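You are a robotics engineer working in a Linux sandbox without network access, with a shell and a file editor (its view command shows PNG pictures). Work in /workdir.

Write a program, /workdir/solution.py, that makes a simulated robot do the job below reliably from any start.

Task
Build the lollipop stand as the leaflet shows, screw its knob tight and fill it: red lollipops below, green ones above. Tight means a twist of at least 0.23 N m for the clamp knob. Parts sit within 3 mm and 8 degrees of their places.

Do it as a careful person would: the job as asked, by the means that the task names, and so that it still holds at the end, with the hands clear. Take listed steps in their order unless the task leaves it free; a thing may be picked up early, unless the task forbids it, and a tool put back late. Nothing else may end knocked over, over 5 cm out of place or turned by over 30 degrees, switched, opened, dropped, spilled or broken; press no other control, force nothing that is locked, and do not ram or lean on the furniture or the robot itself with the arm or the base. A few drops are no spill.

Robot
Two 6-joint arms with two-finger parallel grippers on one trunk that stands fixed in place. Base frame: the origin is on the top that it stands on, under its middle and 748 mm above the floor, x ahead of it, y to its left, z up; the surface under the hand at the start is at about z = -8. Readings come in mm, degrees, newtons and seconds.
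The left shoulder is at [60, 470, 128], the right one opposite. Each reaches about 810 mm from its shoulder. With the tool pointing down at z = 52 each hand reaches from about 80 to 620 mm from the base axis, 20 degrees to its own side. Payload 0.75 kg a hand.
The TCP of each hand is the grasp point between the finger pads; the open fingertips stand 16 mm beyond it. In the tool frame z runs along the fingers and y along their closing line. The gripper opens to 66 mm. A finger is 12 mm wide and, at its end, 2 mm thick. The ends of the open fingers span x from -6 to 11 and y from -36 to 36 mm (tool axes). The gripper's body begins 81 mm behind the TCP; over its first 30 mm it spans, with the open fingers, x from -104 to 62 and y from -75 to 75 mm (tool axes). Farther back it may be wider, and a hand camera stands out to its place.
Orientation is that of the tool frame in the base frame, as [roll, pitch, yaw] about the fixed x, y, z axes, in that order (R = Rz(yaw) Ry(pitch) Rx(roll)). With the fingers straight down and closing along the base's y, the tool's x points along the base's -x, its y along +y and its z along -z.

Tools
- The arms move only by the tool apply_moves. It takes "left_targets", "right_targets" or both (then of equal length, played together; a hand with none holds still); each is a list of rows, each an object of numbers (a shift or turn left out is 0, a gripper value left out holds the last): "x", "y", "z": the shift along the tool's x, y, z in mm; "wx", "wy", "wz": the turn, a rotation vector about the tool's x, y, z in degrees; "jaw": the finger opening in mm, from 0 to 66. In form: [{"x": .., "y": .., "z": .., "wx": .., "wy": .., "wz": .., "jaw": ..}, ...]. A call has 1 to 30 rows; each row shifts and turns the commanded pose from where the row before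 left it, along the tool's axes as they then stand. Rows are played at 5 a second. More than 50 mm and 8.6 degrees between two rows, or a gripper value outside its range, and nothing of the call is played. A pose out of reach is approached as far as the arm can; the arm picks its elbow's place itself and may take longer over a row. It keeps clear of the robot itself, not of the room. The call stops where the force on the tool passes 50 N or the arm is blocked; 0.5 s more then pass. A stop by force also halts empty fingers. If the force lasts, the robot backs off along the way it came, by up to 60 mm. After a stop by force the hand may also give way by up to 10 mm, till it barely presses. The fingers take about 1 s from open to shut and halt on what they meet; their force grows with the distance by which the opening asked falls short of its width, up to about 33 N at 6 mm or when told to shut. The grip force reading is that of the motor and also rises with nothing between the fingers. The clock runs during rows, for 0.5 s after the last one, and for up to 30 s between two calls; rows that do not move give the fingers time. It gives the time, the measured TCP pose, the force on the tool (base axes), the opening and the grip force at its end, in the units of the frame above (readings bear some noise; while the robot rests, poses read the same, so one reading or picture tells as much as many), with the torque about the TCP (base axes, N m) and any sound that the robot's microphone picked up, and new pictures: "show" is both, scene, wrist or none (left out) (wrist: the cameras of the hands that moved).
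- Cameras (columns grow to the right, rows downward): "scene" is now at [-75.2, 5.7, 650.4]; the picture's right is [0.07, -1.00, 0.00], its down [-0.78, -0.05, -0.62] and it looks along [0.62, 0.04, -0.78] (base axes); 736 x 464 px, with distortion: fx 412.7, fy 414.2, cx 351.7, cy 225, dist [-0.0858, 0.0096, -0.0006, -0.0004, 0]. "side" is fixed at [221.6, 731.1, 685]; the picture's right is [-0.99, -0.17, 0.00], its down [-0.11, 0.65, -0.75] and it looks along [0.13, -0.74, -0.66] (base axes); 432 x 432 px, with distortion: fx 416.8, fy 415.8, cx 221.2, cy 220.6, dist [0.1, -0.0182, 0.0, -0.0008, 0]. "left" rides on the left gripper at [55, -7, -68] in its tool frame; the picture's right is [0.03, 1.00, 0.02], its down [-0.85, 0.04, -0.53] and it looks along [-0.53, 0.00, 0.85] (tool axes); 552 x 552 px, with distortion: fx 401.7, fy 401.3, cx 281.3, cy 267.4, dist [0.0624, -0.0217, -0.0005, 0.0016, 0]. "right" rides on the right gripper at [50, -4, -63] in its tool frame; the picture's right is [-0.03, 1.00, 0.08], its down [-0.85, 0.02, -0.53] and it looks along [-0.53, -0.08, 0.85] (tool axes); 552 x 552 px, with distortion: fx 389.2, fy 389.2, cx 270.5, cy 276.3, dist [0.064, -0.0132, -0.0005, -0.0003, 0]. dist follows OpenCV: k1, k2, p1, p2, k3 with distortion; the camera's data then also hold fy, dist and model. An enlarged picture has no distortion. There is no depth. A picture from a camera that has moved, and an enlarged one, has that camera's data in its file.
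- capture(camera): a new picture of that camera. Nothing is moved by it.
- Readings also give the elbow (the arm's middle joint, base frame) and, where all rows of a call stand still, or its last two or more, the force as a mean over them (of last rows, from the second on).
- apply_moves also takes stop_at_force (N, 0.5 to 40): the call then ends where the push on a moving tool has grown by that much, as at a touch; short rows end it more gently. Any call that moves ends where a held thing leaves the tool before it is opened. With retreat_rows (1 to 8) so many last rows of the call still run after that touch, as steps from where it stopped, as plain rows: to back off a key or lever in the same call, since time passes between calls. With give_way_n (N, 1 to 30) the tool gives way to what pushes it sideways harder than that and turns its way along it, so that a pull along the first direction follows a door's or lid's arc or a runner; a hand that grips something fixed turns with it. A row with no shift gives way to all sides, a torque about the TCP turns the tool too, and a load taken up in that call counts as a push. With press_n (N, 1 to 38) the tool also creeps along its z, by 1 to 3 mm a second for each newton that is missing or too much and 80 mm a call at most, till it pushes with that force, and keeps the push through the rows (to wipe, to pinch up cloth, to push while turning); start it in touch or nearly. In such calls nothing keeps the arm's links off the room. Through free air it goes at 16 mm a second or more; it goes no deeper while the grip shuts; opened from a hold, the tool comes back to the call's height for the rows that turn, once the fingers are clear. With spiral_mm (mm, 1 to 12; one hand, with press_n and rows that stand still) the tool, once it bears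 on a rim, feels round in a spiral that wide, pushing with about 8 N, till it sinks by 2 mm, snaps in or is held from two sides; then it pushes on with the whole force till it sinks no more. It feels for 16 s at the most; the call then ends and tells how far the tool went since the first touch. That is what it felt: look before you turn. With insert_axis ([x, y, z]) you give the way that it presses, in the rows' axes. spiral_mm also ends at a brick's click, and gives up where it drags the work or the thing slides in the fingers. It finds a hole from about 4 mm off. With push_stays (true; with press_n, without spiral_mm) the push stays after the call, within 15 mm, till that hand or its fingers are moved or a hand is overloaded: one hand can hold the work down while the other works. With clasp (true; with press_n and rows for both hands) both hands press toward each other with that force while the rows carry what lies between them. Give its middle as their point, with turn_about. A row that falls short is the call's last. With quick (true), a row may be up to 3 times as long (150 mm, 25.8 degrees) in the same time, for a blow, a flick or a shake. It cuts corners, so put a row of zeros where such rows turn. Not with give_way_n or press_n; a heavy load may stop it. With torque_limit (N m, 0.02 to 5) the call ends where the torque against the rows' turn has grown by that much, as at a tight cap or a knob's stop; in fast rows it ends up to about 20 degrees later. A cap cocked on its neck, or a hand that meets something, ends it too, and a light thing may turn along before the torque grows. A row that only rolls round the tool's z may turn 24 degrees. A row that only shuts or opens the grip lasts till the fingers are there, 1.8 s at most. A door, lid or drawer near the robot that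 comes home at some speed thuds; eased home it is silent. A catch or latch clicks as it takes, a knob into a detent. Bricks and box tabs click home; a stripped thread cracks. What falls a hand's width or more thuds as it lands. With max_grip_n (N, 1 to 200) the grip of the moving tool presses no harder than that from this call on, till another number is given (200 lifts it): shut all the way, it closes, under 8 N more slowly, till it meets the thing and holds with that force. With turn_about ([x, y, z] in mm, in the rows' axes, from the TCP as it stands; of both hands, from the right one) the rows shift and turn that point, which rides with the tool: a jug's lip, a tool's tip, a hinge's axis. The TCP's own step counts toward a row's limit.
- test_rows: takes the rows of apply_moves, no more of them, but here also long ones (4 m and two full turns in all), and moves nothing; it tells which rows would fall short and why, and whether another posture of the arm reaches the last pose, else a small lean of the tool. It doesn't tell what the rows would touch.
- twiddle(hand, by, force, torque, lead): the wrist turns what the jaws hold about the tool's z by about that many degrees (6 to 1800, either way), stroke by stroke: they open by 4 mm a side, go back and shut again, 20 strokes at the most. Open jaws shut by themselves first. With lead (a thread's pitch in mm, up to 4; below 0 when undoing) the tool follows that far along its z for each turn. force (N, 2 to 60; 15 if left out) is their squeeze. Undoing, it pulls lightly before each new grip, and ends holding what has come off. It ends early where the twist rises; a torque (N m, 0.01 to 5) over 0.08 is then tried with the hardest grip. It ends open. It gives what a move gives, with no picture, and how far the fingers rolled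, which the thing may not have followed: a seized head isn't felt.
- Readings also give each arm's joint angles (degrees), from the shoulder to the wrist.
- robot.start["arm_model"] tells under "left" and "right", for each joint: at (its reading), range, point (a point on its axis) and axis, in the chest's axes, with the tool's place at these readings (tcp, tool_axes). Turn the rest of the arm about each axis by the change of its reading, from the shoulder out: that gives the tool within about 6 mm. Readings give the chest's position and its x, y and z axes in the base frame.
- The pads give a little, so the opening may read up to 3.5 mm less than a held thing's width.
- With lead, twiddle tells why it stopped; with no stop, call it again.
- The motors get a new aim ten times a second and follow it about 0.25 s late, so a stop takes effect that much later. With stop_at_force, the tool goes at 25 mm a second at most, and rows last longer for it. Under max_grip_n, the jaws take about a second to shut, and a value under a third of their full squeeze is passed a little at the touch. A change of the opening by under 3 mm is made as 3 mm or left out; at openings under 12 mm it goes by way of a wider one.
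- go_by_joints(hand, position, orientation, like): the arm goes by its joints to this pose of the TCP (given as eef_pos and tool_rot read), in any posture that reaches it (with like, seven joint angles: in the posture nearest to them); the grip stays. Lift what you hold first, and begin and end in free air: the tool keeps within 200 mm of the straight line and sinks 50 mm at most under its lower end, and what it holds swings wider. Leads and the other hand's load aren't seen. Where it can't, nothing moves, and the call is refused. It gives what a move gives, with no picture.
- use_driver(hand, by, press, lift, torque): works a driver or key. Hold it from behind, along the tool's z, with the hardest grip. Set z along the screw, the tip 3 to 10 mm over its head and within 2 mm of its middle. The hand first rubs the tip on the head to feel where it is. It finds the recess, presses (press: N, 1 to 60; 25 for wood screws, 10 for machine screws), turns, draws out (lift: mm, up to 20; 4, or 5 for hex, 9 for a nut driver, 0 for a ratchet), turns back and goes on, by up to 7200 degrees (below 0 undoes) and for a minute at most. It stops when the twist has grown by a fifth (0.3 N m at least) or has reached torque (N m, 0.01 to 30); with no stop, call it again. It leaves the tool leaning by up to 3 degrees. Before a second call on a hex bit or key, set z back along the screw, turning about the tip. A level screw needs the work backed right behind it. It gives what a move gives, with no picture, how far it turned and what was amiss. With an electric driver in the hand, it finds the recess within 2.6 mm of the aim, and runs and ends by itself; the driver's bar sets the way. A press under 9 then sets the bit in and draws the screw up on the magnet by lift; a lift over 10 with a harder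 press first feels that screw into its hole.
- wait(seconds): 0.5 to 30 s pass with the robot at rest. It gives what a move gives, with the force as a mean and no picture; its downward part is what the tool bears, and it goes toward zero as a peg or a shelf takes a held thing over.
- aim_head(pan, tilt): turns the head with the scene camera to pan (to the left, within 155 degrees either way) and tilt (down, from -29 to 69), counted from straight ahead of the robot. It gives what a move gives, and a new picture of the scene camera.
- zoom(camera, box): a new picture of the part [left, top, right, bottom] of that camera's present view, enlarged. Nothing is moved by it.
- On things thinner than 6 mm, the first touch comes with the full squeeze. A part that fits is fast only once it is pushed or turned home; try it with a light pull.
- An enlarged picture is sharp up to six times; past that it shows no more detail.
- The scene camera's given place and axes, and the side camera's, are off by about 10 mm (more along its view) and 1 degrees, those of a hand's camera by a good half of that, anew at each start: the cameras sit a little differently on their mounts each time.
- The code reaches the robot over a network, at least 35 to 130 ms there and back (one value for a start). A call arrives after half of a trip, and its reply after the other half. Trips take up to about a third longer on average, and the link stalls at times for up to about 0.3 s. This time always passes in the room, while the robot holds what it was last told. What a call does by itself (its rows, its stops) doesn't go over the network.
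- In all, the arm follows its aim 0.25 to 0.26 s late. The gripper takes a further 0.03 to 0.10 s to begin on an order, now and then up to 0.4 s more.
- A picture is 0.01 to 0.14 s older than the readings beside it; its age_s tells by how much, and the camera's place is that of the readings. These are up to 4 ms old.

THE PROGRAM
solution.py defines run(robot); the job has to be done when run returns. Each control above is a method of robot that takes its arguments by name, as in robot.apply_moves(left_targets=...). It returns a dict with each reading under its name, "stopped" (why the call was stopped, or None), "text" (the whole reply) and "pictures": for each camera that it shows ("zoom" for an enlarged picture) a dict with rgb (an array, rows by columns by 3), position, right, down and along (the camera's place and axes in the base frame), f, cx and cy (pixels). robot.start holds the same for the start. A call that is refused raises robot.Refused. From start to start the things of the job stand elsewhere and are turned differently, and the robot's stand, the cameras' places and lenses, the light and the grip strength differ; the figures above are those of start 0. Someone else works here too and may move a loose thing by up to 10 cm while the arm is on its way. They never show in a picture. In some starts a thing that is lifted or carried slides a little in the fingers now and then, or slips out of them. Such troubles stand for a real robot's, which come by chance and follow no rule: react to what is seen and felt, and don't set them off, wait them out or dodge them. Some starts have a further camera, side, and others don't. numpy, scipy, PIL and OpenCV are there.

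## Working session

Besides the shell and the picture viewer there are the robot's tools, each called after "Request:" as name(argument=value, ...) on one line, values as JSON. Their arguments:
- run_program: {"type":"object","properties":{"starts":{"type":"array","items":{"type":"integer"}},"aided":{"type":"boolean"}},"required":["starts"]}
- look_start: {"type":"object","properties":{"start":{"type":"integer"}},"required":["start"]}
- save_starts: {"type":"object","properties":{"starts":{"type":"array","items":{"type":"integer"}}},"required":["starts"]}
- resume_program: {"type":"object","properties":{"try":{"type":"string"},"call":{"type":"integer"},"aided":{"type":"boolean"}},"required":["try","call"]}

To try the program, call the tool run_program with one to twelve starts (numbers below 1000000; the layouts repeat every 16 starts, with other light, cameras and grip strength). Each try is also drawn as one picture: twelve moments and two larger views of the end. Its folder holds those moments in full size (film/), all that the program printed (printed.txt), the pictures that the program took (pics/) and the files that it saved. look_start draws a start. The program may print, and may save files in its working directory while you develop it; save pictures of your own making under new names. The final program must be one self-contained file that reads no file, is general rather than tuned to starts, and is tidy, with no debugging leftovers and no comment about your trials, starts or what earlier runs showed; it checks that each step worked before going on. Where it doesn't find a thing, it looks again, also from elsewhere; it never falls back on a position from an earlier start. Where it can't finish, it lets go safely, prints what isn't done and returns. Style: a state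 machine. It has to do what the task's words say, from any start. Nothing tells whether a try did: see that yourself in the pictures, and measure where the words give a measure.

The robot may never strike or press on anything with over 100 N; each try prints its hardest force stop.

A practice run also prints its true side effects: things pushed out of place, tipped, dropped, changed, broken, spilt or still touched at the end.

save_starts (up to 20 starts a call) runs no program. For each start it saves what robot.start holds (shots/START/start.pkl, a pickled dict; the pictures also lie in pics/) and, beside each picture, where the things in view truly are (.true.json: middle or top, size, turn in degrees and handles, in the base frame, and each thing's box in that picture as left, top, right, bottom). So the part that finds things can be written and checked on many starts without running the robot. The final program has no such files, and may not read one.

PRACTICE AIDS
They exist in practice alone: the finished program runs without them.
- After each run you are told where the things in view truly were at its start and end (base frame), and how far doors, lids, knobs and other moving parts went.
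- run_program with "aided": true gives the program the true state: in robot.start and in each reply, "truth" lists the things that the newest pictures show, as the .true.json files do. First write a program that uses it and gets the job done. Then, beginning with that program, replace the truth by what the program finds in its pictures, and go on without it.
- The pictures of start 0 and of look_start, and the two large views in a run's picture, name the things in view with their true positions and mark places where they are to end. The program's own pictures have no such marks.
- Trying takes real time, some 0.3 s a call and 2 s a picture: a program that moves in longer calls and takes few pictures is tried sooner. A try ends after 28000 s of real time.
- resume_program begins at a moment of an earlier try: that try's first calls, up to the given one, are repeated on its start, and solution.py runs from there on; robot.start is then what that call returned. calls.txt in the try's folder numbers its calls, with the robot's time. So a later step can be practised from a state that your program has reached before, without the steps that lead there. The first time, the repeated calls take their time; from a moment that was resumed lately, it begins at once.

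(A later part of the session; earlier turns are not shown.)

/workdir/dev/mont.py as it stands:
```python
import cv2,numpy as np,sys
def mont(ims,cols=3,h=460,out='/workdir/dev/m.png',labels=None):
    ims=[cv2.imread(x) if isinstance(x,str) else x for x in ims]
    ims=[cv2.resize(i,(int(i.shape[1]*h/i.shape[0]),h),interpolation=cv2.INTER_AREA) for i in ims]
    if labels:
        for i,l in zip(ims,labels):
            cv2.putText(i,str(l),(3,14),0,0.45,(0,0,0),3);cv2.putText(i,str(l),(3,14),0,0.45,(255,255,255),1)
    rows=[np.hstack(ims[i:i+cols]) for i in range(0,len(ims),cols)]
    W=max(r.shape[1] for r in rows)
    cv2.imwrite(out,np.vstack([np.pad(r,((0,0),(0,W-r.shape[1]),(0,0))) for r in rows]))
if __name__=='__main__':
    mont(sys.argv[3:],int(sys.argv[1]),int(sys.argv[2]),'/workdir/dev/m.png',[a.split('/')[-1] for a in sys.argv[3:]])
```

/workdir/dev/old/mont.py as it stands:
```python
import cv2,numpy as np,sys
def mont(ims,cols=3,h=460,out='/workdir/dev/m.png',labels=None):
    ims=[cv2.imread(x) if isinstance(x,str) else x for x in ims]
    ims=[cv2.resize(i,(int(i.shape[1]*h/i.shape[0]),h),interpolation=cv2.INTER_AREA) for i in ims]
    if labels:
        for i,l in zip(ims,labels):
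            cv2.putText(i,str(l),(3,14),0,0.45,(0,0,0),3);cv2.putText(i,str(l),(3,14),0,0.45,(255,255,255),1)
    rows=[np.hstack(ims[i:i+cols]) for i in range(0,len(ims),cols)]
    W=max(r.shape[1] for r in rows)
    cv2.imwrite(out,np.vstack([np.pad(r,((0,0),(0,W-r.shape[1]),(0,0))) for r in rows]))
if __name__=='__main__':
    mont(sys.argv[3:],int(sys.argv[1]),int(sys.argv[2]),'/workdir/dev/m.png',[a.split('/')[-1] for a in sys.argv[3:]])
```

```bash
cd /workdir/dev; wc -l src/*; cat src/90_job.py | head -420
```

```text
    29 src/00_head.py
   202 src/10_geometry.py
   100 src/20_shapes.py
   281 src/30_arm.py
   120 src/40_pictures.py
   180 src/45_fit.py
   160 src/50_rig.py
   137 src/60_calibration.py
   436 src/70_survey.py
   224 src/80_planner.py
   492 src/90_job.py
  2361 total
# ------------------------------------------------------------------------ state machine

ORDER = ["foot", *STACK, *["red"] * 4, *["green"] * 4]      # the leaflet's steps
ROUNDS = 16     # rounds of looking and trying that one step may take
STROKE = 300 * DEG      # by which the knob is turned with one grip
TIGHT = 0.23    # N m that the task asks for


def lower_end(thing):
    return thing.outward(-STICK * Z) if thing.kind in LOLLIPOPS else thing.place


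def off_seat(thing, seat):
    """How far the thing's lower end is from where it belongs."""
    return lower_end(thing) - lower_end(thing.at(seated(seat)))


def is_home(thing, seat):
    miss, rest = off_seat(thing, seat), THREAD if thing.kind == "knob" else 0
    return norm(miss[:2]) < 4 and miss[2] < rest + 4 and angle(thing.axis, Z) < 9 * DEG


def aligned(pose, seat, kind):
    """The thing's pose brought to the seat by the least turn."""
    goal = seated(seat)
    spin = turn_of(inv(goal) @ swung(pose, goal[:3, 2]))[2]
    if kind in SOCKETS:
        spin = round(spin / (90 * DEG)) * 90 * DEG
    return goal @ turn(Z * spin)


class Job:
    """Each state is a method that does its step, checks it and returns the next state."""

    def __init__(self, robot):
        self.robot, self.rig = robot, Rig(robot)
        self.survey = Survey(self.rig)
        self.calibrated = self.tight = False
        self.rounds = Counter()                 # for each step
        self.thing, self.seats = None, []       # what is being handled, and where it belongs
        self.take = self.leave = None           # the moves planned for it
        self.tries = 0                          # to mount it as it is held
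        self.twists = []                        # as read while the knob turned freely
        self.twist = 0.0                        # what the knob has borne
        self.jammed = False                     # whether the knob has got stiff too high up

    def run(self):
        state = self.calibrate
        state = getattr(self, getattr(self, "resume", "calibrate"))  # DEV
        while state:
            self.resume = state.__name__; trace("STATE", self.resume); snapshot(self); checkpoint(self)  # DEV
            try:
                state = state()
            except Exception as trouble:    # whatever it is, the hands must still be freed
                print(f"Setback in {state.__name__}: {trouble}")
                trace("SETBACK", trouble, "" if isinstance(trouble, (Setback, self.robot.Refused)) else "BUG " + traceback.format_exc().replace("\n", " | "))  # DEV
                state = self.recover if self.may_go_on() else self.give_up

    def missing(self):
        built = Counter(part.kind for part in self.survey.stand)
        return list((Counter(ORDER) - built).elements())

    def may_go_on(self):
        step = len(self.missing()), self.tight
        self.rounds[step] += 1
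        return self.rounds[step] <= ROUNDS

    # The states.

    def calibrate(self):
        """Raises the arms, and finds out where they and the cameras truly are."""
        rig = self.rig
        for arm in rig.arms:
            arm.anchor()
            raised = np.r_[arm.joints[0], PARKED[1:5], arm.joints[5]]
            arm.follow([arm.joints, raised], FAST)
            arm.follow([raised, PARKED], FAST)
        rig.things = [Body("headroom", np.eye(4))]
        calibration = Calibration(rig)
        calibration.find_marks()
        for arm in rig.arms:
            calibration.tour(arm)
        calibration.solve()
        rig.things = []
        self.survey.find_leaflet(calibration.album)
        self.calibrated = True
        return self.look

    def look(self):
        """Brings the model of the table up to date."""
        self.rig.park()
        self.survey.update()
        return self.choose if self.may_go_on() else self.give_up

    def choose(self):
        """Picks the thing for the next step."""
        survey = self.survey
        if self.leave and self.arm.load:
            return self.replan
        if survey.built("knob") and not self.tight:
            return self.steady
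        if not self.missing():
            return self.finish
        self.thing = min(survey.loose(self.missing()[0]), default=None,
                         key=lambda thing: survey.visits(thing) + len(survey.burdens(thing)))
        return self.inspect if self.thing else self.search

    def search(self):
        """Looks from elsewhere for a thing that the head does not see."""
        kind = self.missing()[0]
        if not self.survey.search(kind):
            raise Setback(f"no {kind} is to be found")
        return self.choose

    def inspect(self):
        """Takes a close look at the chosen thing."""
        self.thing = self.survey.inspect(self.thing)
        if self.thing is None:
            return self.look
        if self.thing.kind == "foot":
            self.survey.stand.append(self.thing)
            return self.choose
        return self.plan

    def plan(self):
        """Plans the thing's moves, or turns to another one that must first get out of its way."""
        survey, thing = self.survey, self.thing
        self.seats = free_seats(thing.kind, survey.stand) if thing.kind == self.missing()[0] else []
        planner = Planner(self.rig, thing, self.seats)
        in_the_way = [other for other in survey.burdens(thing) if survey.visits(other) < 4]
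        if not in_the_way:
            if plan := planner.plan():
                self.take, self.leave = plan
                return self.pick
            in_the_way = [other for other in survey.near(Crowd([thing]), [*STACK, *LOLLIPOPS], 30)
                          if other is not thing and survey.visits(other) < 2]
        if in_the_way:
            self.thing = min(in_the_way, key=survey.visits)
            return self.inspect
        if thing.kind in LOLLIPOPS and (move := planner.dragging()):
            trace("plan", thing.kind, "takes by the stick", move.cost, move.tool[:3, 2], move.site.way, move.opening)  # DEV
            self.take = self.leave = move
            return self.drag
        raise Setback(f"no hand can take the {thing.kind} where it lies")

    def pick(self):
        """Takes the thing and lifts it."""
        arm = self.arm
        arm.hold = self.close_on(self.thing, self.take)
        arm.load, self.tries = self.thing, 0
        self.survey.forget(self.thing)
        gripped = arm.tool
        for step in self.take.site.way:
            arm.slide(shift(step) @ gripped)
        return self.aim if self.leave.site.seat else self.lay

    def drag(self):
        """Sweeps a lollipop whose head no hand can get at aside, its stick loose in the fingers."""
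        arm, way = self.arm, shift(self.take.site.way[0])
        self.approach(self.thing, self.take)
        arm.slide(way @ arm.tool, GENTLE)
        self.thing.pose = way @ self.thing.pose
        self.rig.withdraw(arm)
        self.survey.forget(self.thing)
        return self.look

    def replan(self):
        """Finds a new way to mount what is held or, failing that, to lay it down."""
        self.rig.travel(self.arm.other, PARKED)
        planner = Planner(self.rig, self.thing, self.seats)
        grasp = self.leave.grasp._replace(hold=self.arm.hold)
        self.tries += 1
        leave = (self.tries < 4 and planner.mount(grasp)) or planner.lay(grasp)
        if leave is None:
            raise Setback(f"there is no place to lay the {self.thing.kind} down")
        self.leave = leave
        return self.aim if leave.site.seat else self.lay

    def lay(self):
        """Lays the load on the table."""
        leave, arm = self.leave, self.arm
        tool = leave.site.pose @ inv(arm.hold)
        self.rig.travel(arm, arm.reach(shift(leave.site.way[-1]) @ leave.tool))
        arm.settle(shift(10 * Z) @ tool)
        arm.slide(tool, GENTLE)
        return self.release

    def aim(self):
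        """Holds the load over its seat, and measures from two sides how it sits in the fingers."""
        rig, arm, leave = self.rig, self.arm, self.leave
        rig.travel(arm, arm.reach(shift(leave.site.way[-1]) @ leave.tool))
        arm.hold = inv(arm.tool) @ self.measured(arm.carried()[0]).pose
        as_planned = norm(turn_of(self.seated_tool() @ inv(leave.tool))) < 7 * DEG
        return self.insert if as_planned else self.replan

    def insert(self):
        """Lowers the load to its seat, and checks that it is there before it is let go."""
        arm, seat = self.arm, self.leave.site.seat
        for _ in range(3):
            arm.arrive(shift((seat.depth + 5) * Z) @ self.seated_tool(), Z, 0.7)
            held = arm.carried()[0]
            pictures = self.survey.on_stand(self.glance(), held)
            found, share = fit(held, pictures, self.survey.around(), 0.7, 0.5)
            trace("glance", found.place - held.place, turn_of(found.pose @ inv(held.pose)) / DEG, share, "off", off_seat(found, seat))  # DEV
            if share < 0.35:
                return self.again("has slid in the fingers")
            arm.hold = inv(arm.tool) @ found.pose
            if norm(off_seat(found, seat)[:2]) < 0.8:
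                break
        tool = self.seated_tool()
        rest = THREAD * self.thing.scale if self.thing.kind == "knob" else 0
        for height in np.linspace(seat.depth, rest - 2, math.ceil(seat.depth / 10) + 1)[1:]:
            goal = shift(height * Z) @ tool
            arm.slide(goal, GENTLE)
            trace("down", height, arm.tool[:3, 3] - goal[:3, 3], turn_of(arm.tool @ inv(tool)) / DEG, arm.reply[arm.side + "_force"], arm.opening)  # DEV
            if not self.work_in(goal, 3.5 + max(rest - height, 0)):
                break
        found = self.measured(arm.carried()[0])
        arm.hold = inv(arm.tool) @ found.pose
        trace("seated", off_seat(found, seat), found.axis)  # DEV
        return self.release if is_home(found, seat) else self.again("did not go home")

    def release(self):
        """Lets go of the load.  A part on the table that clings to a finger is gripped anew."""
        arm, thing, seat = self.arm, self.thing, self.leave.site.seat
        thing.pose, arm.load = arm.tool @ arm.hold, None
        self.rig.things.append(thing)
        arm.grip(self.leave.opening)
        if not seat and thing.kind in STACK and not self.survey.spot(thing, thing.pose, arm):
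            arm.grip(0)
            arm.grip(self.leave.opening)
        self.rig.withdraw(arm)
        return self.verify if seat else self.look

    def verify(self):
        """Checks that the thing stays in its seat with the hand off it."""
        thing, seat = self.thing, self.leave.site.seat
        thing.pose = self.measured(thing).pose
        trace("mounted", thing.kind, off_seat(thing, seat), thing.axis)  # DEV
        if not is_home(thing, seat):
            site = Site(thing.pose, [(seat.depth + HOVER - off_seat(thing, seat)[2]) * Z])
            _, plan, _ = Planner(self.rig, thing, self.seats).options(site)
            if plan is None or not self.may_go_on():
                raise Setback(f"the {thing.kind} does not sit in its place")
            self.take, self.leave = plan
            return self.pick
        if thing.kind in STACK:
            thing.pose = aligned(thing.pose, seat, thing.kind)
        self.survey.stand.append(thing)
        return self.look

    def steady(self):
        """Holds the stand by a socket, so that it cannot turn along with the knob."""
        tier, knob = (self.survey.built(kind)[0] for kind in ("large tier", "knob"))
        ghosts = [Body("turning hand", knob.pose), *self.arm.bodies(self.over_knob(0))[4:]]
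        move = Planner(self.rig, tier, more=ghosts).steadying(self.arm.other)
        if move is None:
            raise Setback("the free hand cannot hold the stand")
        self.close_on(tier, move)
        self.twists = []
        return self.unscrew if self.jammed else self.screw

    def unscrew(self):
        """Turns a jammed knob back by one stroke."""
        self.grip_knob(STROKE / 2)
        for _ in range(20):
            self.arm.roll(-STROKE / 20)
        self.jammed = False
        return self.screw

    def screw(self):
        """Turns the knob by one stroke, or till the twist rises."""
        arm = self.arm
        self.grip_knob(-STROKE / 2)
        while arm.joints[5] < STROKE / 2:
            arm.roll(STROKE / 20)
            self.twists.append(arm.twist)
            if arm.twist > min(np.median(self.twists), 0.1) + 0.15:
                trace("stiff", np.array(self.twists[-20:]))  # DEV
                return self.tighten
        trace("stroke", np.array(self.twists[-20:]), arm.tool[:3, 3], arm.reply[arm.side + "_force"], arm.other.tool[:3, 3])  # DEV
        if len(self.twists) > 12 * 20:
            raise Setback("the knob turns without getting tight")
        return self.screw

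    def tighten(self):
        """Turns the knob on in small steps, till the twist stays well over what is asked."""
        arm, twists = self.arm, [0, 0, 0]
        friction = np.clip(np.median(self.twists), 0, 0.1)
        self.grip_knob(-STROKE / 4)
        while len(twists) < 30 and min(twists[-3:]) < 1.6 * TIGHT and twists[-1] < 2.5 * TIGHT:
            arm.roll((3 if twists[-1] < 1.6 * TIGHT else 1) * DEG)
            twists.append(arm.twist - friction)
            trace("twist", twists[-1], arm.joints[5] / DEG, arm.tool[:3, 3], arm.reply[arm.side + "_force"], arm.other.tool[:3, 3], arm.reply[arm.other.side + "_force"])  # DEV
        arm.roll(-4 * DEG)
        self.twist = max(map(min, zip(twists, twists[1:], twists[2:])))
        return self.check_knob if self.twist > 1.2 * TIGHT else self.screw

    def check_knob(self):
        """Lets go of the stand, and checks that the knob has come down on the small tier."""
        self.open_up(self.arm)
        self.open_up(self.arm.other)
        knob = self.survey.built("knob")[0]
        gap = off_seat(self.measured(knob), self.leave.site.seat)[2]
        trace("knob gap", gap, self.twist, len(self.twists))  # DEV
        self.jammed = gap > 3
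        if self.jammed:
            raise Setback("the knob is stiff before it is down")
        print(f"The knob is tight with a twist of {self.twist:.2f} N m.")
        self.tight = True
        return self.look

    def recover(self):
        """After a setback: frees the hands."""
        if not self.calibrated:
            return self.calibrate
        if self.leave and self.arm.load and not self.arm.holds(self.leave.grasp.width):
            return self.check_load
        self.free_hands()
        return self.look

    def check_load(self):
        """Looks for a load that the fingers no longer feel, and shuts them if it is there."""
        arm, site = self.arm, self.leave.site
        load = arm.carried()[0]
        miss = lower_end(load) - lower_end(load.at(site.pose))
        over_seat = site.seat and norm(miss[:2]) < 5
        arrived = miss[2] < site.seat.depth - 3 if over_seat else norm(miss) < 12
        if in_fingers := not arrived and self.survey.spot(load, load.pose, arm, 4):
            arm.grip(0, max_grip_n=FIRM if load.kind in LOLLIPOPS else FULL)
            trace("firmed", arm.opening, arm.squeeze)  # DEV
            self.tries += 2     # such a grip is worth one more try at most
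        if not in_fingers or arm.opening < self.leave.grasp.width / 2:
            print(f"The {load.kind} has slipped out of the fingers.")
            if over_seat:
                arm.hold = inv(arm.tool) @ aligned(load.pose, site.seat, load.kind)
            if over_seat or arrived:
                return self.release
            arm.load = None
        self.free_hands()
        return self.look

    def finish(self):
        """The job is done, and the arms are parked."""
        print("The stand is built, tight and filled.")

    def give_up(self):
        """Lays down what is held, draws the hands back and tells what is not done."""
        self.seats = []
        for _ in range(4):
            try:
                self.free_hands()
                if self.leave and self.arm.load:
                    self.replan()
                    self.lay()
                    self.release()
                self.rig.park()
                break
            except Exception as trouble:
                print(f"Setback in clearing the hands: {trouble}")
        print("Not done:", ", ".join(self.missing() + ["tightening the knob"] * (not self.tight)))

    # What the states share.

    @property
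    def arm(self):
        return self.leave.grasp.arm

    def approach(self, thing, move):
        """Brings the open fingers round the thing if it is still there.  Gives its pose."""
        rig, arm = self.rig, move.grasp.arm
        rig.tried.append(move.tool)
        rig.travel(arm.other, PARKED)
        arm.grip(move.opening, max_grip_n=FULL)
        rig.travel(arm, arm.reach(move.tool @ shift(-BACK * Z)))
        found = self.survey.spot(thing, move.site.pose, arm)
        if not found:
            raise Setback(f"the {thing.kind} is no longer where it was")
        arm.arrive(found.pose @ inv(move.grasp.hold), -move.tool[:3, 2], 1.0)
        return found.pose

    def close_on(self, thing, move):
        """Grips the thing.  Gives its pose in the tool frame."""
        arm, hold, width, _ = move.grasp
        pose = self.approach(thing, move)
        if thing.kind in LOLLIPOPS:
            gripped = arm.clasp(width)
        else:
            arm.grip(0)
            gripped = arm.tool
        trace("grip", arm.opening, width, arm.reply[arm.side + "_finger_force"])  # DEV
        if not arm.holds(width):
            arm.grip(move.opening)
            raise Setback(f"the fingers did not close on the {thing.kind}")
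        miss = (inv(gripped) @ pose @ inv(hold))[:3, 3]
        return shift(miss * (1, 0, 1)) @ hold

    def over_knob(self, height, roll=0.0):
        """The joint angles with which the hand is that far over its grip on the knob."""
        knob = self.survey.built("knob")[0]
        joints = self.arm.solve(knob.pose @ shift((24 + height) * Z) @ turn(Y * math.pi))
        if joints is None:
            raise Setback("the knob is out of reach")
        return np.r_[joints[:5], roll]

    def grip_knob(self, roll):
        """Takes a new grip on the knob, and bears down on it lightly."""
        rig, arm = self.rig, self.arm
        self.open_up(arm)
        arm.grip(self.leave.opening)
        rig.travel(arm, self.over_knob(35, roll))
        picture = rig.picture(arm)
        if not self.survey.fit_stand([picture], [self.survey.stand[0].pose], 2):
            raise Setback("the stand is no longer where it was")
        show("screw", [picture], self.survey.stand)  # DEV
        arm.arrive(arm.tool_at(self.over_knob(0, roll)), Z, 1.0)
        arm.grip(0)
        if not arm.holds(self.leave.grasp.width):
            raise Setback("the fingers did not close on the knob")
        arm.slide(shift(-4 * Z) @ arm.tool, GENTLE)
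```

```bash
cd /workdir/dev; sed -n 420,500p src/90_job.py; cat src/70_survey.py
```

```text
        arm.slide(shift(-4 * Z) @ arm.tool, GENTLE)

    def seated_tool(self):
        """The tool's pose that brings the load to its seat, as it is held now."""
        hold = self.arm.hold
        return aligned(self.leave.tool @ hold, self.leave.site.seat, self.thing.kind) @ inv(hold)

    def scene(self):
        """The middle and the radius of a ball round the stand and a load over it."""
        foot = self.survey.stand[0]
        return foot.outward(105 * Z), 125 * foot.scale

    def glance(self):
        """Pictures of the stand by the head and by the free hand, from where that is."""
        return [self.rig.close_up(*self.scene(), arm) for arm in (None, self.arm.other)]

    def measured(self, thing):
        """The thing at its seat or over it, fitted from two sides against the stand."""
        survey, arm, leave, seat = self.survey, self.arm, self.leave, self.leave.site.seat
        mouth = lower_end(thing.at(seated(seat))) + (seat.depth + 2) * Z
        points = np.vstack([np.linspace(mouth, mouth + 36 * Z, 14),
                            mouth + 12 * np.array([X, Y, -X, -Y]), landmarks(seat.bearer, 6)])
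        ghosts = arm.bodies(arm.reach(leave.tool))[2:]
        ghosts += arm.bodies(arm.reach(leave.tool @ shift(-BACK * Z)))[2:]
        pictures = survey.views(arm.other, thing, points, self.glance(), self.scene(),
                                (12, 45), ghosts)
        pictures = survey.on_stand(pictures, thing)
        found, share = survey.refit(thing, pictures)
        trace("measured", found.place - thing.place, turn_of(found.pose @ inv(thing.pose)) / DEG if thing.kind not in LOLLIPOPS else found.axis, len(pictures), share)  # DEV
        show("measured", pictures, [found, *survey.stand])  # DEV
        if share < 0.33:
            survey.forget(thing)
            raise Setback(f"the {thing.kind} is not to be seen at its seat")
        return found

    def work_in(self, goal, lag):
        """Where the load has stuck on its way down, stirs it lightly.  Tells whether it went."""
        arm = self.arm
        for radius in (1.5, 2.5):
            if arm.tool[2, 3] - goal[2, 3] < lag:
                break
            twist = 3 * radius * DEG if self.thing.kind in SOCKETS else 0
            load = goal @ arm.hold
            poses = [nudged(load, np.r_[radius * math.cos(phase), radius * math.sin(phase), 0,
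                                        0, 0, twist * math.sin(phase)]) @ inv(arm.hold)
                     for phase in np.arange(0, 361, 45) * DEG]
            path = [arm.reach(pose, -3 * DEG) for pose in (goal, *poses, goal)]
            arm.follow([joints for joints in path if joints is not None], GENTLE)
            trace("stirred", radius, arm.tool[:3, 3] - goal[:3, 3])  # DEV
        return arm.tool[2, 3] - goal[2, 3] < lag

    def again(self, why):
        """Lifts the load off its seat for another try."""
        print(f"The {self.thing.kind} {why}.")
        seat = self.leave.site.seat
        rise = seat.depth + HOVER - off_seat(self.arm.carried()[0], seat)[2]
        self.arm.slide(shift(rise * Z) @ self.arm.tool)
        return self.replan

    def open_up(self, arm):
        """Frees a hand that holds on to something or is near things."""
        if arm.squeeze > TOUCH and not arm.load:
            arm.grip(arm.opening + 12)
        self.rig.withdraw(arm)

    def free_hands(self):
        for arm in sorted(self.rig.arms, key=lambda arm: -arm.tool[2, 3]):
            self.open_up(arm)


def run(robot):
    robot = Recorder(robot)  # DEV
    Job(robot).run()
# ---------------------------------------------------------------- what lies on the table

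LOLLIPOPS = ("red", "green")

# How a thing shows from above: the colour, half length and radius of its patch, and the height
# on its axis of the patch's middle.  Then the share of its outline that must fit, and the ways
# it can rest: how far it is tipped, and which headings to try, in degrees.
Look = namedtuple("Look", "kind colour length radius middle enough rests")
LOOKS = [
    Look("large tier", "yellow", 0, 75, 4, 0.35, {0: range(0, 90, 10), 180: [0, 30, 60]}),
    Look("foot", "red", 0, 61, 9, 0.3, {0: [0, 30, 60]}),
    Look("small tier", "blue", 0, 45, 5, 0.35, {0: range(0, 90, 15), 180: [0, 30, 60]}),
    Look("holder", "wood", 82, 22, 7, 0.3, {0: [0], 90: [0, 180]}),
    Look("sleeve", "dark", 0, 7.5, SLEEVE, 0.5, {0: [0]}),
    Look("knob", "dark", 0, 17, 13, 0.48, {0: [0], 180: [0], 90: range(0, 360, 30)}),
    Look("sleeve", "odd", 7, 14, SLEEVE / 2, 0.5, {90: range(60, 121, 20)}),
]
CELL = 2.5
GRID = np.stack(np.meshgrid(np.arange(-60, 740, CELL), np.arange(-640, 640, CELL), 0), -1)[:, :, 0]


def colour_map(picture, colour, height, known):
    """Where the colour shows on a level plane, leaving out what the known bodies cover."""
    rgb = picture.colours(GRID + height * Z) + 5
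    covered = np.zeros(picture.size[::-1], np.uint8)
    for corners in known.corners + picture.screens.corners:
        if put(inv(picture.pose), corners)[:, 2].min() > 5:
            outline = cv2.convexHull(picture.pixels(corners).round().astype(np.int32))
            cv2.fillConvexPoly(covered, outline, 1)
    covered = cv2.remap(covered, picture.pixels(GRID + height * Z).astype(np.float32), None,
                        cv2.INTER_NEAREST, borderValue=1)
    free = cv2.dilate(covered, np.ones((3, 3))) == 0
    if colour in ("red", "yellow", "blue"):
        return is_colour(rgb, colour) & free
    plain = is_colour(rgb, "metal") & free
    if not plain.any():
        return plain
    balanced = 128 * rgb / np.median(rgb[plain], axis=0)
    if colour == "wood":
        return is_colour(balanced, "wood") & free
    smooth = np.where(plain[..., None], np.minimum(balanced, 255), 128).astype(np.uint8)
    contrast = np.log(balanced / (cv2.medianBlur(smooth, 27) + 1))
    if colour == "dark":
        return np.clip(-contrast.mean(2) / 0.7, -0.3, 1) * plain
    return np.minimum(norm(contrast, axis=2) / 0.3, 1) * plain


def patches(shown, look, count):
    """The poses on the grid at which the map looks most like the thing's patch."""
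    half = math.ceil((look.length + 1.6 * look.radius) / CELL)
    x, y = np.meshgrid(*[np.arange(-half, half + 1) * CELL] * 2)
    headings = np.arange(0, 180, 6 if look.length else 180) * DEG
    matches = []
    for heading in headings:
        c, s = math.cos(heading), math.sin(heading)
        out = np.hypot(np.maximum(abs(c * x + s * y) - look.length, 0), c * y - s * x) / look.radius
        inside, ring = out < 1, (out > 1.15) & (out < 1.6)
        kernel = inside / inside.sum() - ring / ring.sum()
        matches.append(cv2.filter2D(shown.astype(np.float32), -1, kernel))
    best, which = np.max(matches, 0), np.argmax(matches, 0)
    for _ in range(count):
        cell = np.unravel_index(best.argmax(), best.shape)
        if best[cell] < 0.15:
            return
        trace("patch", look.colour, GRID[cell], best[cell]) if VERBOSE else 0  # DEV
        yield shift(GRID[cell]) @ turn(Z * headings[which[cell]])
        best[norm(GRID - GRID[cell], axis=2) < look.length + 1.5 * look.radius] = 0


def resting(body, level):
    """The body lowered or raised till it rests on the table."""
    return body.at(shift(Z * (level - Crowd([body]).low[:, 2].min())) @ body.pose)


def guesses_at(look, patch, picture, level, scale):
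    """The ways in which a thing could rest so as to make that patch in the picture."""
    bearing = picture.bearings(picture.pixels(patch[:3, 3] + (level + look.middle) * Z))
    for tip, headings in look.rests.items():
        for heading in headings:
            pose = patch @ turn(Z * heading * DEG) @ turn(X * tip * DEG)
            body = resting(Body(look.kind, pose, scale), level)
            middle = body.outward(look.middle * Z)
            yield body.at(shift(picture.on_level(bearing, middle[2]) - middle) @ body.pose)


def extent(body):
    """The middle and the radius of a ball round the body."""
    corners = np.vstack(Crowd([body]).corners)
    middle = (corners.min(0) + corners.max(0)) / 2
    return middle, norm(corners - middle, axis=1).max()


def landmarks(body, count=16):
    """A few points on the upper side of the body, to be kept in view."""
    points = body.rim(body.place + 900 * Z + X)
    return points[np.linspace(0, len(points) - 1, count).astype(int)] + 2 * Z


class Survey:
    """Keeps rig.things true to what the cameras see.  Those in stand are built in."""

    def __init__(self, rig):
        self.rig, self.stand, self.scale = rig, [], None
        self.before = None      # the head's picture at the last survey
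        self.inspected = []     # finds that were looked at closely
        self.phantoms = []      # those of them that were not borne out
        self.unsearched = []    # what is left of the present search

    def loose(self, *kinds):
        return [body for body in self.rig.things if body.kind in kinds and body not in self.stand]

    def built(self, kind):
        return [thing for thing in self.stand if thing.kind == kind]

    def around(self, *but):
        return Crowd([thing for thing in self.rig.things if thing not in but])

    def burdens(self, thing):
        """The lollipops that lie or lean on the thing, and what a large tier would cover."""
        rising = Crowd([thing.at(shift(6 * Z) @ thing.pose)], 40 * Z)
        found = self.near(rising, LOLLIPOPS, 0.01)
        if thing.kind == "large tier":
            covered = Crowd([thing.at(self.stand[0].pose)], POST * Z)
            found += self.near(covered, [*STACK, *LOLLIPOPS], 15)
            found += self.near(Crowd([RESERVE]), LOLLIPOPS, 15)
        return [other for other in found if other is not thing]

    def near(self, crowd, kinds, gap):
        """The loose things of those kinds within that gap of the crowd."""
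        return [thing for thing in self.loose(*kinds) if crowd.gap(Crowd([thing]), gap) < gap]

    def forget(self, thing):
        for group in (self.rig.things, self.stand):
            if thing in group:
                group.remove(thing)

    def find_leaflet(self, album):
        """Finds the leaflet's board in the head's picture, and then in the hands' as well."""
        picture, nothing = self.rig.picture(), Crowd([])
        poses = [shift([x, y, self.rig.level]) @ turn(Z * heading * DEG)
                 for x in range(440, 700, 40) for y in range(-300, 301, 60)
                 for heading in (-24, -8, 8, 24)]
        fits = sorted((fit(Body("leaflet", pose), [picture], nothing, (15, 20, 0), 5 * Z, 0.04)
                       for pose in poses), key=lambda result: -result[1])
        rim = landmarks(fits[0][0], 40)
        pictures = [picture, *sorted(album, key=lambda seen: -seen.shows(rim, nothing).sum())[:8]]
        board, _ = best_fit([body for body, _ in fits[:20]], pictures, nothing, (5, 8, 0), Z, 0.03)
        for doubt in (4, 2, 1):
            board, _ = fit(board, pictures, nothing, (2 * doubt, 2 * doubt, 0.3),
                           0.5 * doubt * Z, 0.006 * doubt)
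        trace("leaflet", board.place, board.scale, _)  # DEV
        self.rig.things.append(board)

    def find(self, look, picture, level):
        """The best fit of a thing that rests at that level, or None."""
        rig, around = self.rig, self.around()
        known = Crowd(rig.things + rig.room[1:])
        shown = colour_map(picture, look.colour, level + look.middle, known)
        grow, best = 0 if self.scale else 0.05, (None, look.enough)
        for patch in patches(shown, look, 4):
            if not self.may_lie_at(look.kind, patch[:3, 3]):
                continue
            middle = patch[:3, 3] + (level + look.middle) * Z
            close = [rig.close_up(middle, look.length + look.radius + 45, picture.arm)]
            guesses = guesses_at(look, patch, picture, level, self.scale or 1)
            body, _ = best_fit(guesses, close, around, (4, 4, 0), 5 * Z, grow)
            result = fit(body, close, around, (1, 1, 0.5), 2 * Z, grow / 5)
            trace("find", look.kind, result[0].place, result[0].axis, result[0].scale, result[1])  # DEV
            best = max(best, result, key=lambda result: result[1])
            if best[1] > look.enough + 0.12:
                break
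        return best[0]

    def add_parts(self, picture, looks):
        for look in looks:
            known = sum(thing.kind == look.kind for thing in self.rig.things)
            for _ in range(known, 2 if look.kind == "holder" else 1):
                if body := self.find(look, picture, self.rig.level):
                    self.rig.things.append(body)
                    if not self.scale:
                        self.set_scale(body.scale)

    def set_scale(self, scale):
        """Calibration took the table to be one HEAD under the heads; their size corrects that."""
        self.scale = scale
        for body in (self.rig.table, *self.rig.things):
            body.pose = shift(HEAD * (1 - scale) * Z) @ body.pose

    def add_lollipops(self, picture):
        """Adds each new head at the lowest place in its line of sight where there is room."""
        rig = self.rig
        height = rig.level + HEAD * self.scale
        for colour in LOLLIPOPS:
            for bearing in find_heads(picture, colour, height + 10, 0.3):
                known = [put(inv(picture.pose), thing.place) for thing in rig.things
                         if thing.kind == colour]
                if any(norm(np.cross(head, bearing)) < HEAD for head in known):
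                    continue
                around, fixed = self.around(), self.around(*self.loose(*LOLLIPOPS))
                places = picture.on_level(bearing, height + np.arange(0, 125, 3)[:, None])
                places = places[~fixed.hides(picture.eye, places + 9 * Z)]
                heads = (Body(colour + " head", shift(place), self.scale) for place in places)
                head = next((head for head in heads if has_room(head, fixed, 0.75)), None)
                if head is None or not self.may_lie_at(colour, head.place):
                    continue
                body, share = fit_lollipop([Body(colour, head.pose, self.scale)],
                                           [rig.close_up(head.place, 80, picture.arm)],
                                           around, (2, 2, 0.5), self.stick_ways)
                trace("find", colour, body.place, body.axis, share)  # DEV
                if share > 0.36:
                    rig.things.append(body)

    def renew_lollipops(self, pictures, middle, reach):
        """Replaces the lollipops round the middle by those that several pictures agree on."""
        rig, radius, old = self.rig, HEAD * self.scale, self.loose(*LOLLIPOPS)
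        fixed = [thing for thing in rig.things if thing not in old]
        steps = np.arange(-reach, reach, 3.5)
        layer = middle * (1, 1, 0) + np.stack(np.meshgrid(steps, steps, 0), -1).reshape(-1, 3)
        layers = [layer + z * Z for z in np.arange(rig.level + radius, middle[2] + 75, 3.5)]
        heads, new = [], []
        for colour in LOLLIPOPS:
            heads += crossed_heads(colour, self.scale, layers, pictures, fixed + heads)
        for lollipop in old:
            votes = [head_votes(lollipop.kind, radius, lollipop.place[None], picture,
                                Crowd(fixed + heads), Crowd(heads)) for picture in pictures]
            renewed = any(norm(head.place - lollipop.place) < 1.6 * radius for head in heads)
            if renewed or sum(votes) < -0.3:
                self.forget(lollipop)
        for head in heads:
            guess = Body(head.kind.split()[0], head.pose, self.scale)
            around = Crowd(fixed + [other for other in heads if other is not head])
            new.append(fit_lollipop([guess], pictures, around, 2, self.stick_ways)[0])
        rig.things += new
        return new

    def stick_ways(self, head):
        """The ways in which a stick can point from the head without going into the table."""
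        ways = all_ways()
        return ways[head[2] + ways[:, 2] * STICK * self.scale > self.rig.level - 1]

    def add_all(self, picture):
        """Adds what the picture shows and is not yet known, the plainest things first."""
        self.add_parts(picture, [look for look in LOOKS if look.colour in COLOURS])
        if self.scale:
            self.add_lollipops(picture)
            self.add_parts(picture, [look for look in LOOKS if look.colour not in COLOURS])

    def update(self):
        """With the arms parked: drops the things that have moved, and finds what is missing."""
        picture = self.rig.picture()
        for thing in self.loose(*(look.kind for look in LOOKS), *LOLLIPOPS):
            if self.before and has_moved(thing, self.before, picture):
                self.forget(thing)
        self.before = picture
        if self.stand:
            self.follow_stand(picture)
        for lollipop in self.built("red") + self.built("green"):
            points = lollipop.place + 6 * all_ways(40)
            if (picture.shows(points, self.around(lollipop)).all()
                    and not is_colour(picture.colours(points[None]), lollipop.kind).any()):
                self.forget(lollipop)
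        self.add_all(picture)

    def search(self, kind):
        """Looks all over the table with the hands' cameras, till a thing of that kind shows."""
        rig = self.rig
        self.unsearched = self.unsearched or self.hiding_places()
        while self.unsearched:
            place, radius, slopes = self.unsearched.pop(0)
            arm = rig.nearest(place)
            rig.travel(arm.other, PARKED)
            points = place + 20 * Z + all_ways(20) * (radius, radius, 0)
            _, joints = rig.viewpoint(arm, points, (280, 420), slopes)
            if joints is not None:
                rig.travel(arm, joints)
                self.add_all(rig.picture(arm))
            if self.loose(kind):
                return True
        self.phantoms = []
        return False

    def hiding_places(self):
        """Patches of the table to look at, each with its radius and the slopes of the view."""
        nooks = [foot.outward(65 * way) for foot in self.stand[:1] for way in (X, Y, -X, -Y)]
        nooks += [board.outward([90, y, 0]) for board in self.loose("leaflet") for y in (-200, 200)]
        plains = [np.array([x, y, self.rig.level]) for x in (450, 600, 280, 100)
                  for y in (480, 290, 100, -100, -290, -480)]
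        return ([(place, 20, (20, 40)) for place in nooks]
                + [(place, 70, (45, 88)) for place in plains])

    def follow_stand(self, picture):
        """Finds the stand again, wherever it has been pushed or turned."""
        rig, foot = self.rig, self.stand[0]
        if self.fit_stand([rig.close_up(foot.outward(70 * Z), 120)], [foot.pose]):
            return
        marker = (self.built("large tier") or [foot])[0]
        look = next(look for look in LOOKS if look.kind == marker.kind)
        shown = colour_map(picture, look.colour, marker.place[2] + look.middle, Crowd([]))
        for patch in patches(shown, look, 2):
            pose = shift(rig.level * Z) @ patch
            poses = [pose @ turn(Z * heading * DEG) for heading in range(0, 360, 15)]
            if self.fit_stand([rig.close_up(put(pose, 70 * Z), 140)], poses, 8):
                return
        raise Setback("the stand is not to be seen upright")

    def frame(self, *hidden_by):
        """The foot and the tiers on it as one body, and the crowd of all that may hide it."""
        parts = [part for part in self.stand if part.kind in ("foot", *SOCKETS)]
        return joined(parts), Crowd([*hidden_by, *(set(self.rig.things) - set(parts))])

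    def fit_stand(self, pictures, poses, slide=3, hidden_by=()):
        """Moves the stand's model to its best fit near those poses, if there is a good one."""
        frame, around = self.frame(*hidden_by)
        found, share = best_fit([frame.at(pose) for pose in poses], pictures, around,
                                (slide, slide, 0), 3 * Z)
        trace("stand", found.place - frame.place, turn_of(found.pose @ inv(frame.pose))[2] / DEG, share)  # DEV
        if share < 0.35:
            return False
        for part in self.stand:
            part.pose = found.pose @ inv(frame.pose) @ part.pose
        for colour, kind in BEARERS.items():
            for tier in self.built(kind):
                found, _ = fit(tier, pictures, self.around(tier), 0, 3 * Z)
                for part in (*self.built(colour), tier):
                    part.pose = found.pose @ inv(tier.pose) @ part.pose
        return True

    def on_stand(self, pictures, thing):
        """The pictures centred on the stand, whose heading they then correct."""
        pictures = centred(pictures, *self.frame(thing), 2, 2 * Z)
        if not self.fit_stand(pictures, [self.stand[0].pose], 0.2, [thing]):
            raise Setback("the stand is no longer where it was")
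        return pictures

    def views(self, arm, thing, points, pictures, ball, slopes, more=(), least=0):
        """The pictures, with at least so many more from the arm, till two cross at the points."""
        rig, around, middle = self.rig, self.around(thing), points.mean(0)
        for taken in range(2):
            eyes = [seen.eye for seen in pictures if seen.shows(points, around).mean() > 0.55]
            if taken >= least and views_cross(eyes, middle):
                break
            rating, joints = rig.viewpoint(arm, points, (170, 300), slopes, eyes, more, thing)
            trace("view", arm.side, len(eyes), rating)  # DEV
            if rating < 0.5:
                _, joints = rig.viewpoint(arm, points, (170, 480), (10, 85), eyes, more, thing, 60)
            if joints is None:
                raise Setback(f"the {arm.side} hand finds no place to look from")
            rig.travel(arm, joints)
            pictures = pictures + [rig.close_up(*ball, arm)]
        return pictures

    def refit(self, thing, pictures):
        """The thing fitted anew, and the share that fits.  A stick may have swung or slid far."""
        around = self.around(thing)
        swing = 0 if thing.kind == "knob" else 2.5      # black on black, its tilt does not show
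        near = fit(thing, pictures, around, 2.5, swing)
        if thing.kind in LOLLIPOPS:
            ways = all_ways()[angle(all_ways(), -thing.axis) < 60 * DEG]
            rises = [0] if near[1] > 0.42 else range(-8, 17, 8)
            guesses = [thing.at(shift(rise * Z) @ thing.pose) for rise in rises]
            far = fit_lollipop(guesses, pictures, around, 3, lambda _: ways)
        else:
            far = fit(thing, pictures, around, 5, 3 * swing)
        trace("  refit", near[1], far[1])  # DEV
        found, share = far if far[1] > near[1] + 0.04 else near
        if thing.kind not in SOCKETS:
            found.pose = shift(found.place - thing.place) @ swung(thing.pose, found.axis)
        return found, share

    def spot(self, thing, pose, arm, slide=(1.5, 1.5, 0)):
        """The thing as the hand's camera sees it near that pose, or None."""
        picture = self.rig.picture(arm)
        found, share = fit(thing.at(pose), [picture], self.around(thing), slide, 0)
        trace("spot", found.place - pose[:3, 3], share)  # DEV
        show("spot", [picture], [found])  # DEV
        return found if share > 0.2 else None

    def inspect(self, thing):
        """Looks at a loose thing from several sides.  Gives it as it truly lies, or None."""
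        rig, (middle, radius) = self.rig, extent(thing)
        arm = rig.nearest(thing.place)
        rig.travel(arm.other, PARKED)
        self.inspected.append(copy.copy(thing))
        ball = (thing.place, 90) if thing.kind in LOLLIPOPS else (middle, radius + 35)
        pictures, marks, found = [rig.close_up(*ball)], landmarks(thing), thing
        if thing.kind in LOLLIPOPS:
            for least in (2, 1):
                pictures = self.views(arm, thing, marks, pictures, ball, (35, 85), (), least)
                alike = [new for new in self.renew_lollipops(pictures, thing.place, 60)
                         if new.kind == thing.kind]
                if found := min(alike, key=lambda new: norm(new.place - thing.place), default=None):
                    break
        else:
            pictures = self.views(arm, thing, marks, pictures, ball, (35, 85))
            thing.pose = fit(thing, pictures, self.around(thing), (2, 2, 0), 3 * Z)[0].pose
            self.renew_lollipops(pictures, middle, radius + 15)
        if found and self.confirm(found, pictures):
            return found
        show("phantom", pictures, [thing], ball)  # DEV
        self.forget(found or thing)
        self.phantoms.append(thing)
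        return None

    def confirm(self, thing, pictures):
        """Fits how the thing is turned, with each view centred on it.  Tells whether it fits."""
        around = self.around(thing)
        pictures = centred(pictures, thing, around, 1)
        headings = range(0, 90, 10) if thing.kind == "foot" else [0]
        guesses = [thing.at(thing.pose @ turn(Z * heading * DEG)) for heading in headings]
        found, share = best_fit(guesses, pictures, around, (0.3, 0.3, 0),
                                1 if thing.kind in LOLLIPOPS else 3 * Z)
        trace("inspect", thing.kind, found.place, found.place - self.inspected[-1].place, found.axis, angle(found.axis, self.inspected[-1].axis) / DEG, turn_of(found.pose)[2] / DEG, len(pictures), share)  # DEV
        show("inspect", pictures, [found] + [o for o in self.rig.things if o is not thing], (extent(found)[0], extent(found)[1] + 15))  # DEV
        thing.pose = found.pose
        return share > 0.35 and any(picture.arm for picture in pictures)

    def visits(self, thing):
        """How often the thing has been inspected where it lies."""
        return sum(other.kind == thing.kind and norm(other.place - thing.place) < 18
                   for other in self.inspected)

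    def may_lie_at(self, kind, place):
        """Whether the place is over the table, and no find there has turned out to be false."""
        on_table = -60 < place[0] < 780 and abs(place[1]) < 660
        return on_table and not any(kind == other.kind and norm((place - other.place)[:2]) < 15
                                    for other in self.phantoms)


def has_moved(thing, before, now):
    """Whether two pictures from one place differ along the thing's outline."""
    points = thing.rim(now.eye)
    change = np.log((now.colours(points[None]) + 15) / (before.colours(points[None]) + 15))
    lighting = np.log((now.rgb[::8, ::8] + 15.0) / (before.rgb[::8, ::8] + 15.0))
    return (norm(change - np.median(lighting, axis=(0, 1)), axis=2) > 0.3).mean() > 0.1
```

```bash
cd /workdir/dev; p=../runs/079_start208/pics; python mont.py 4 420 $p/171_left.png $p/181_zoom.png $p/182_zoom.png $p/185_zoom.png $p/191_scene.png $p/195_zoom.png $p/233_left.png $p/239_zoom.png
```

```text
(no output)
```

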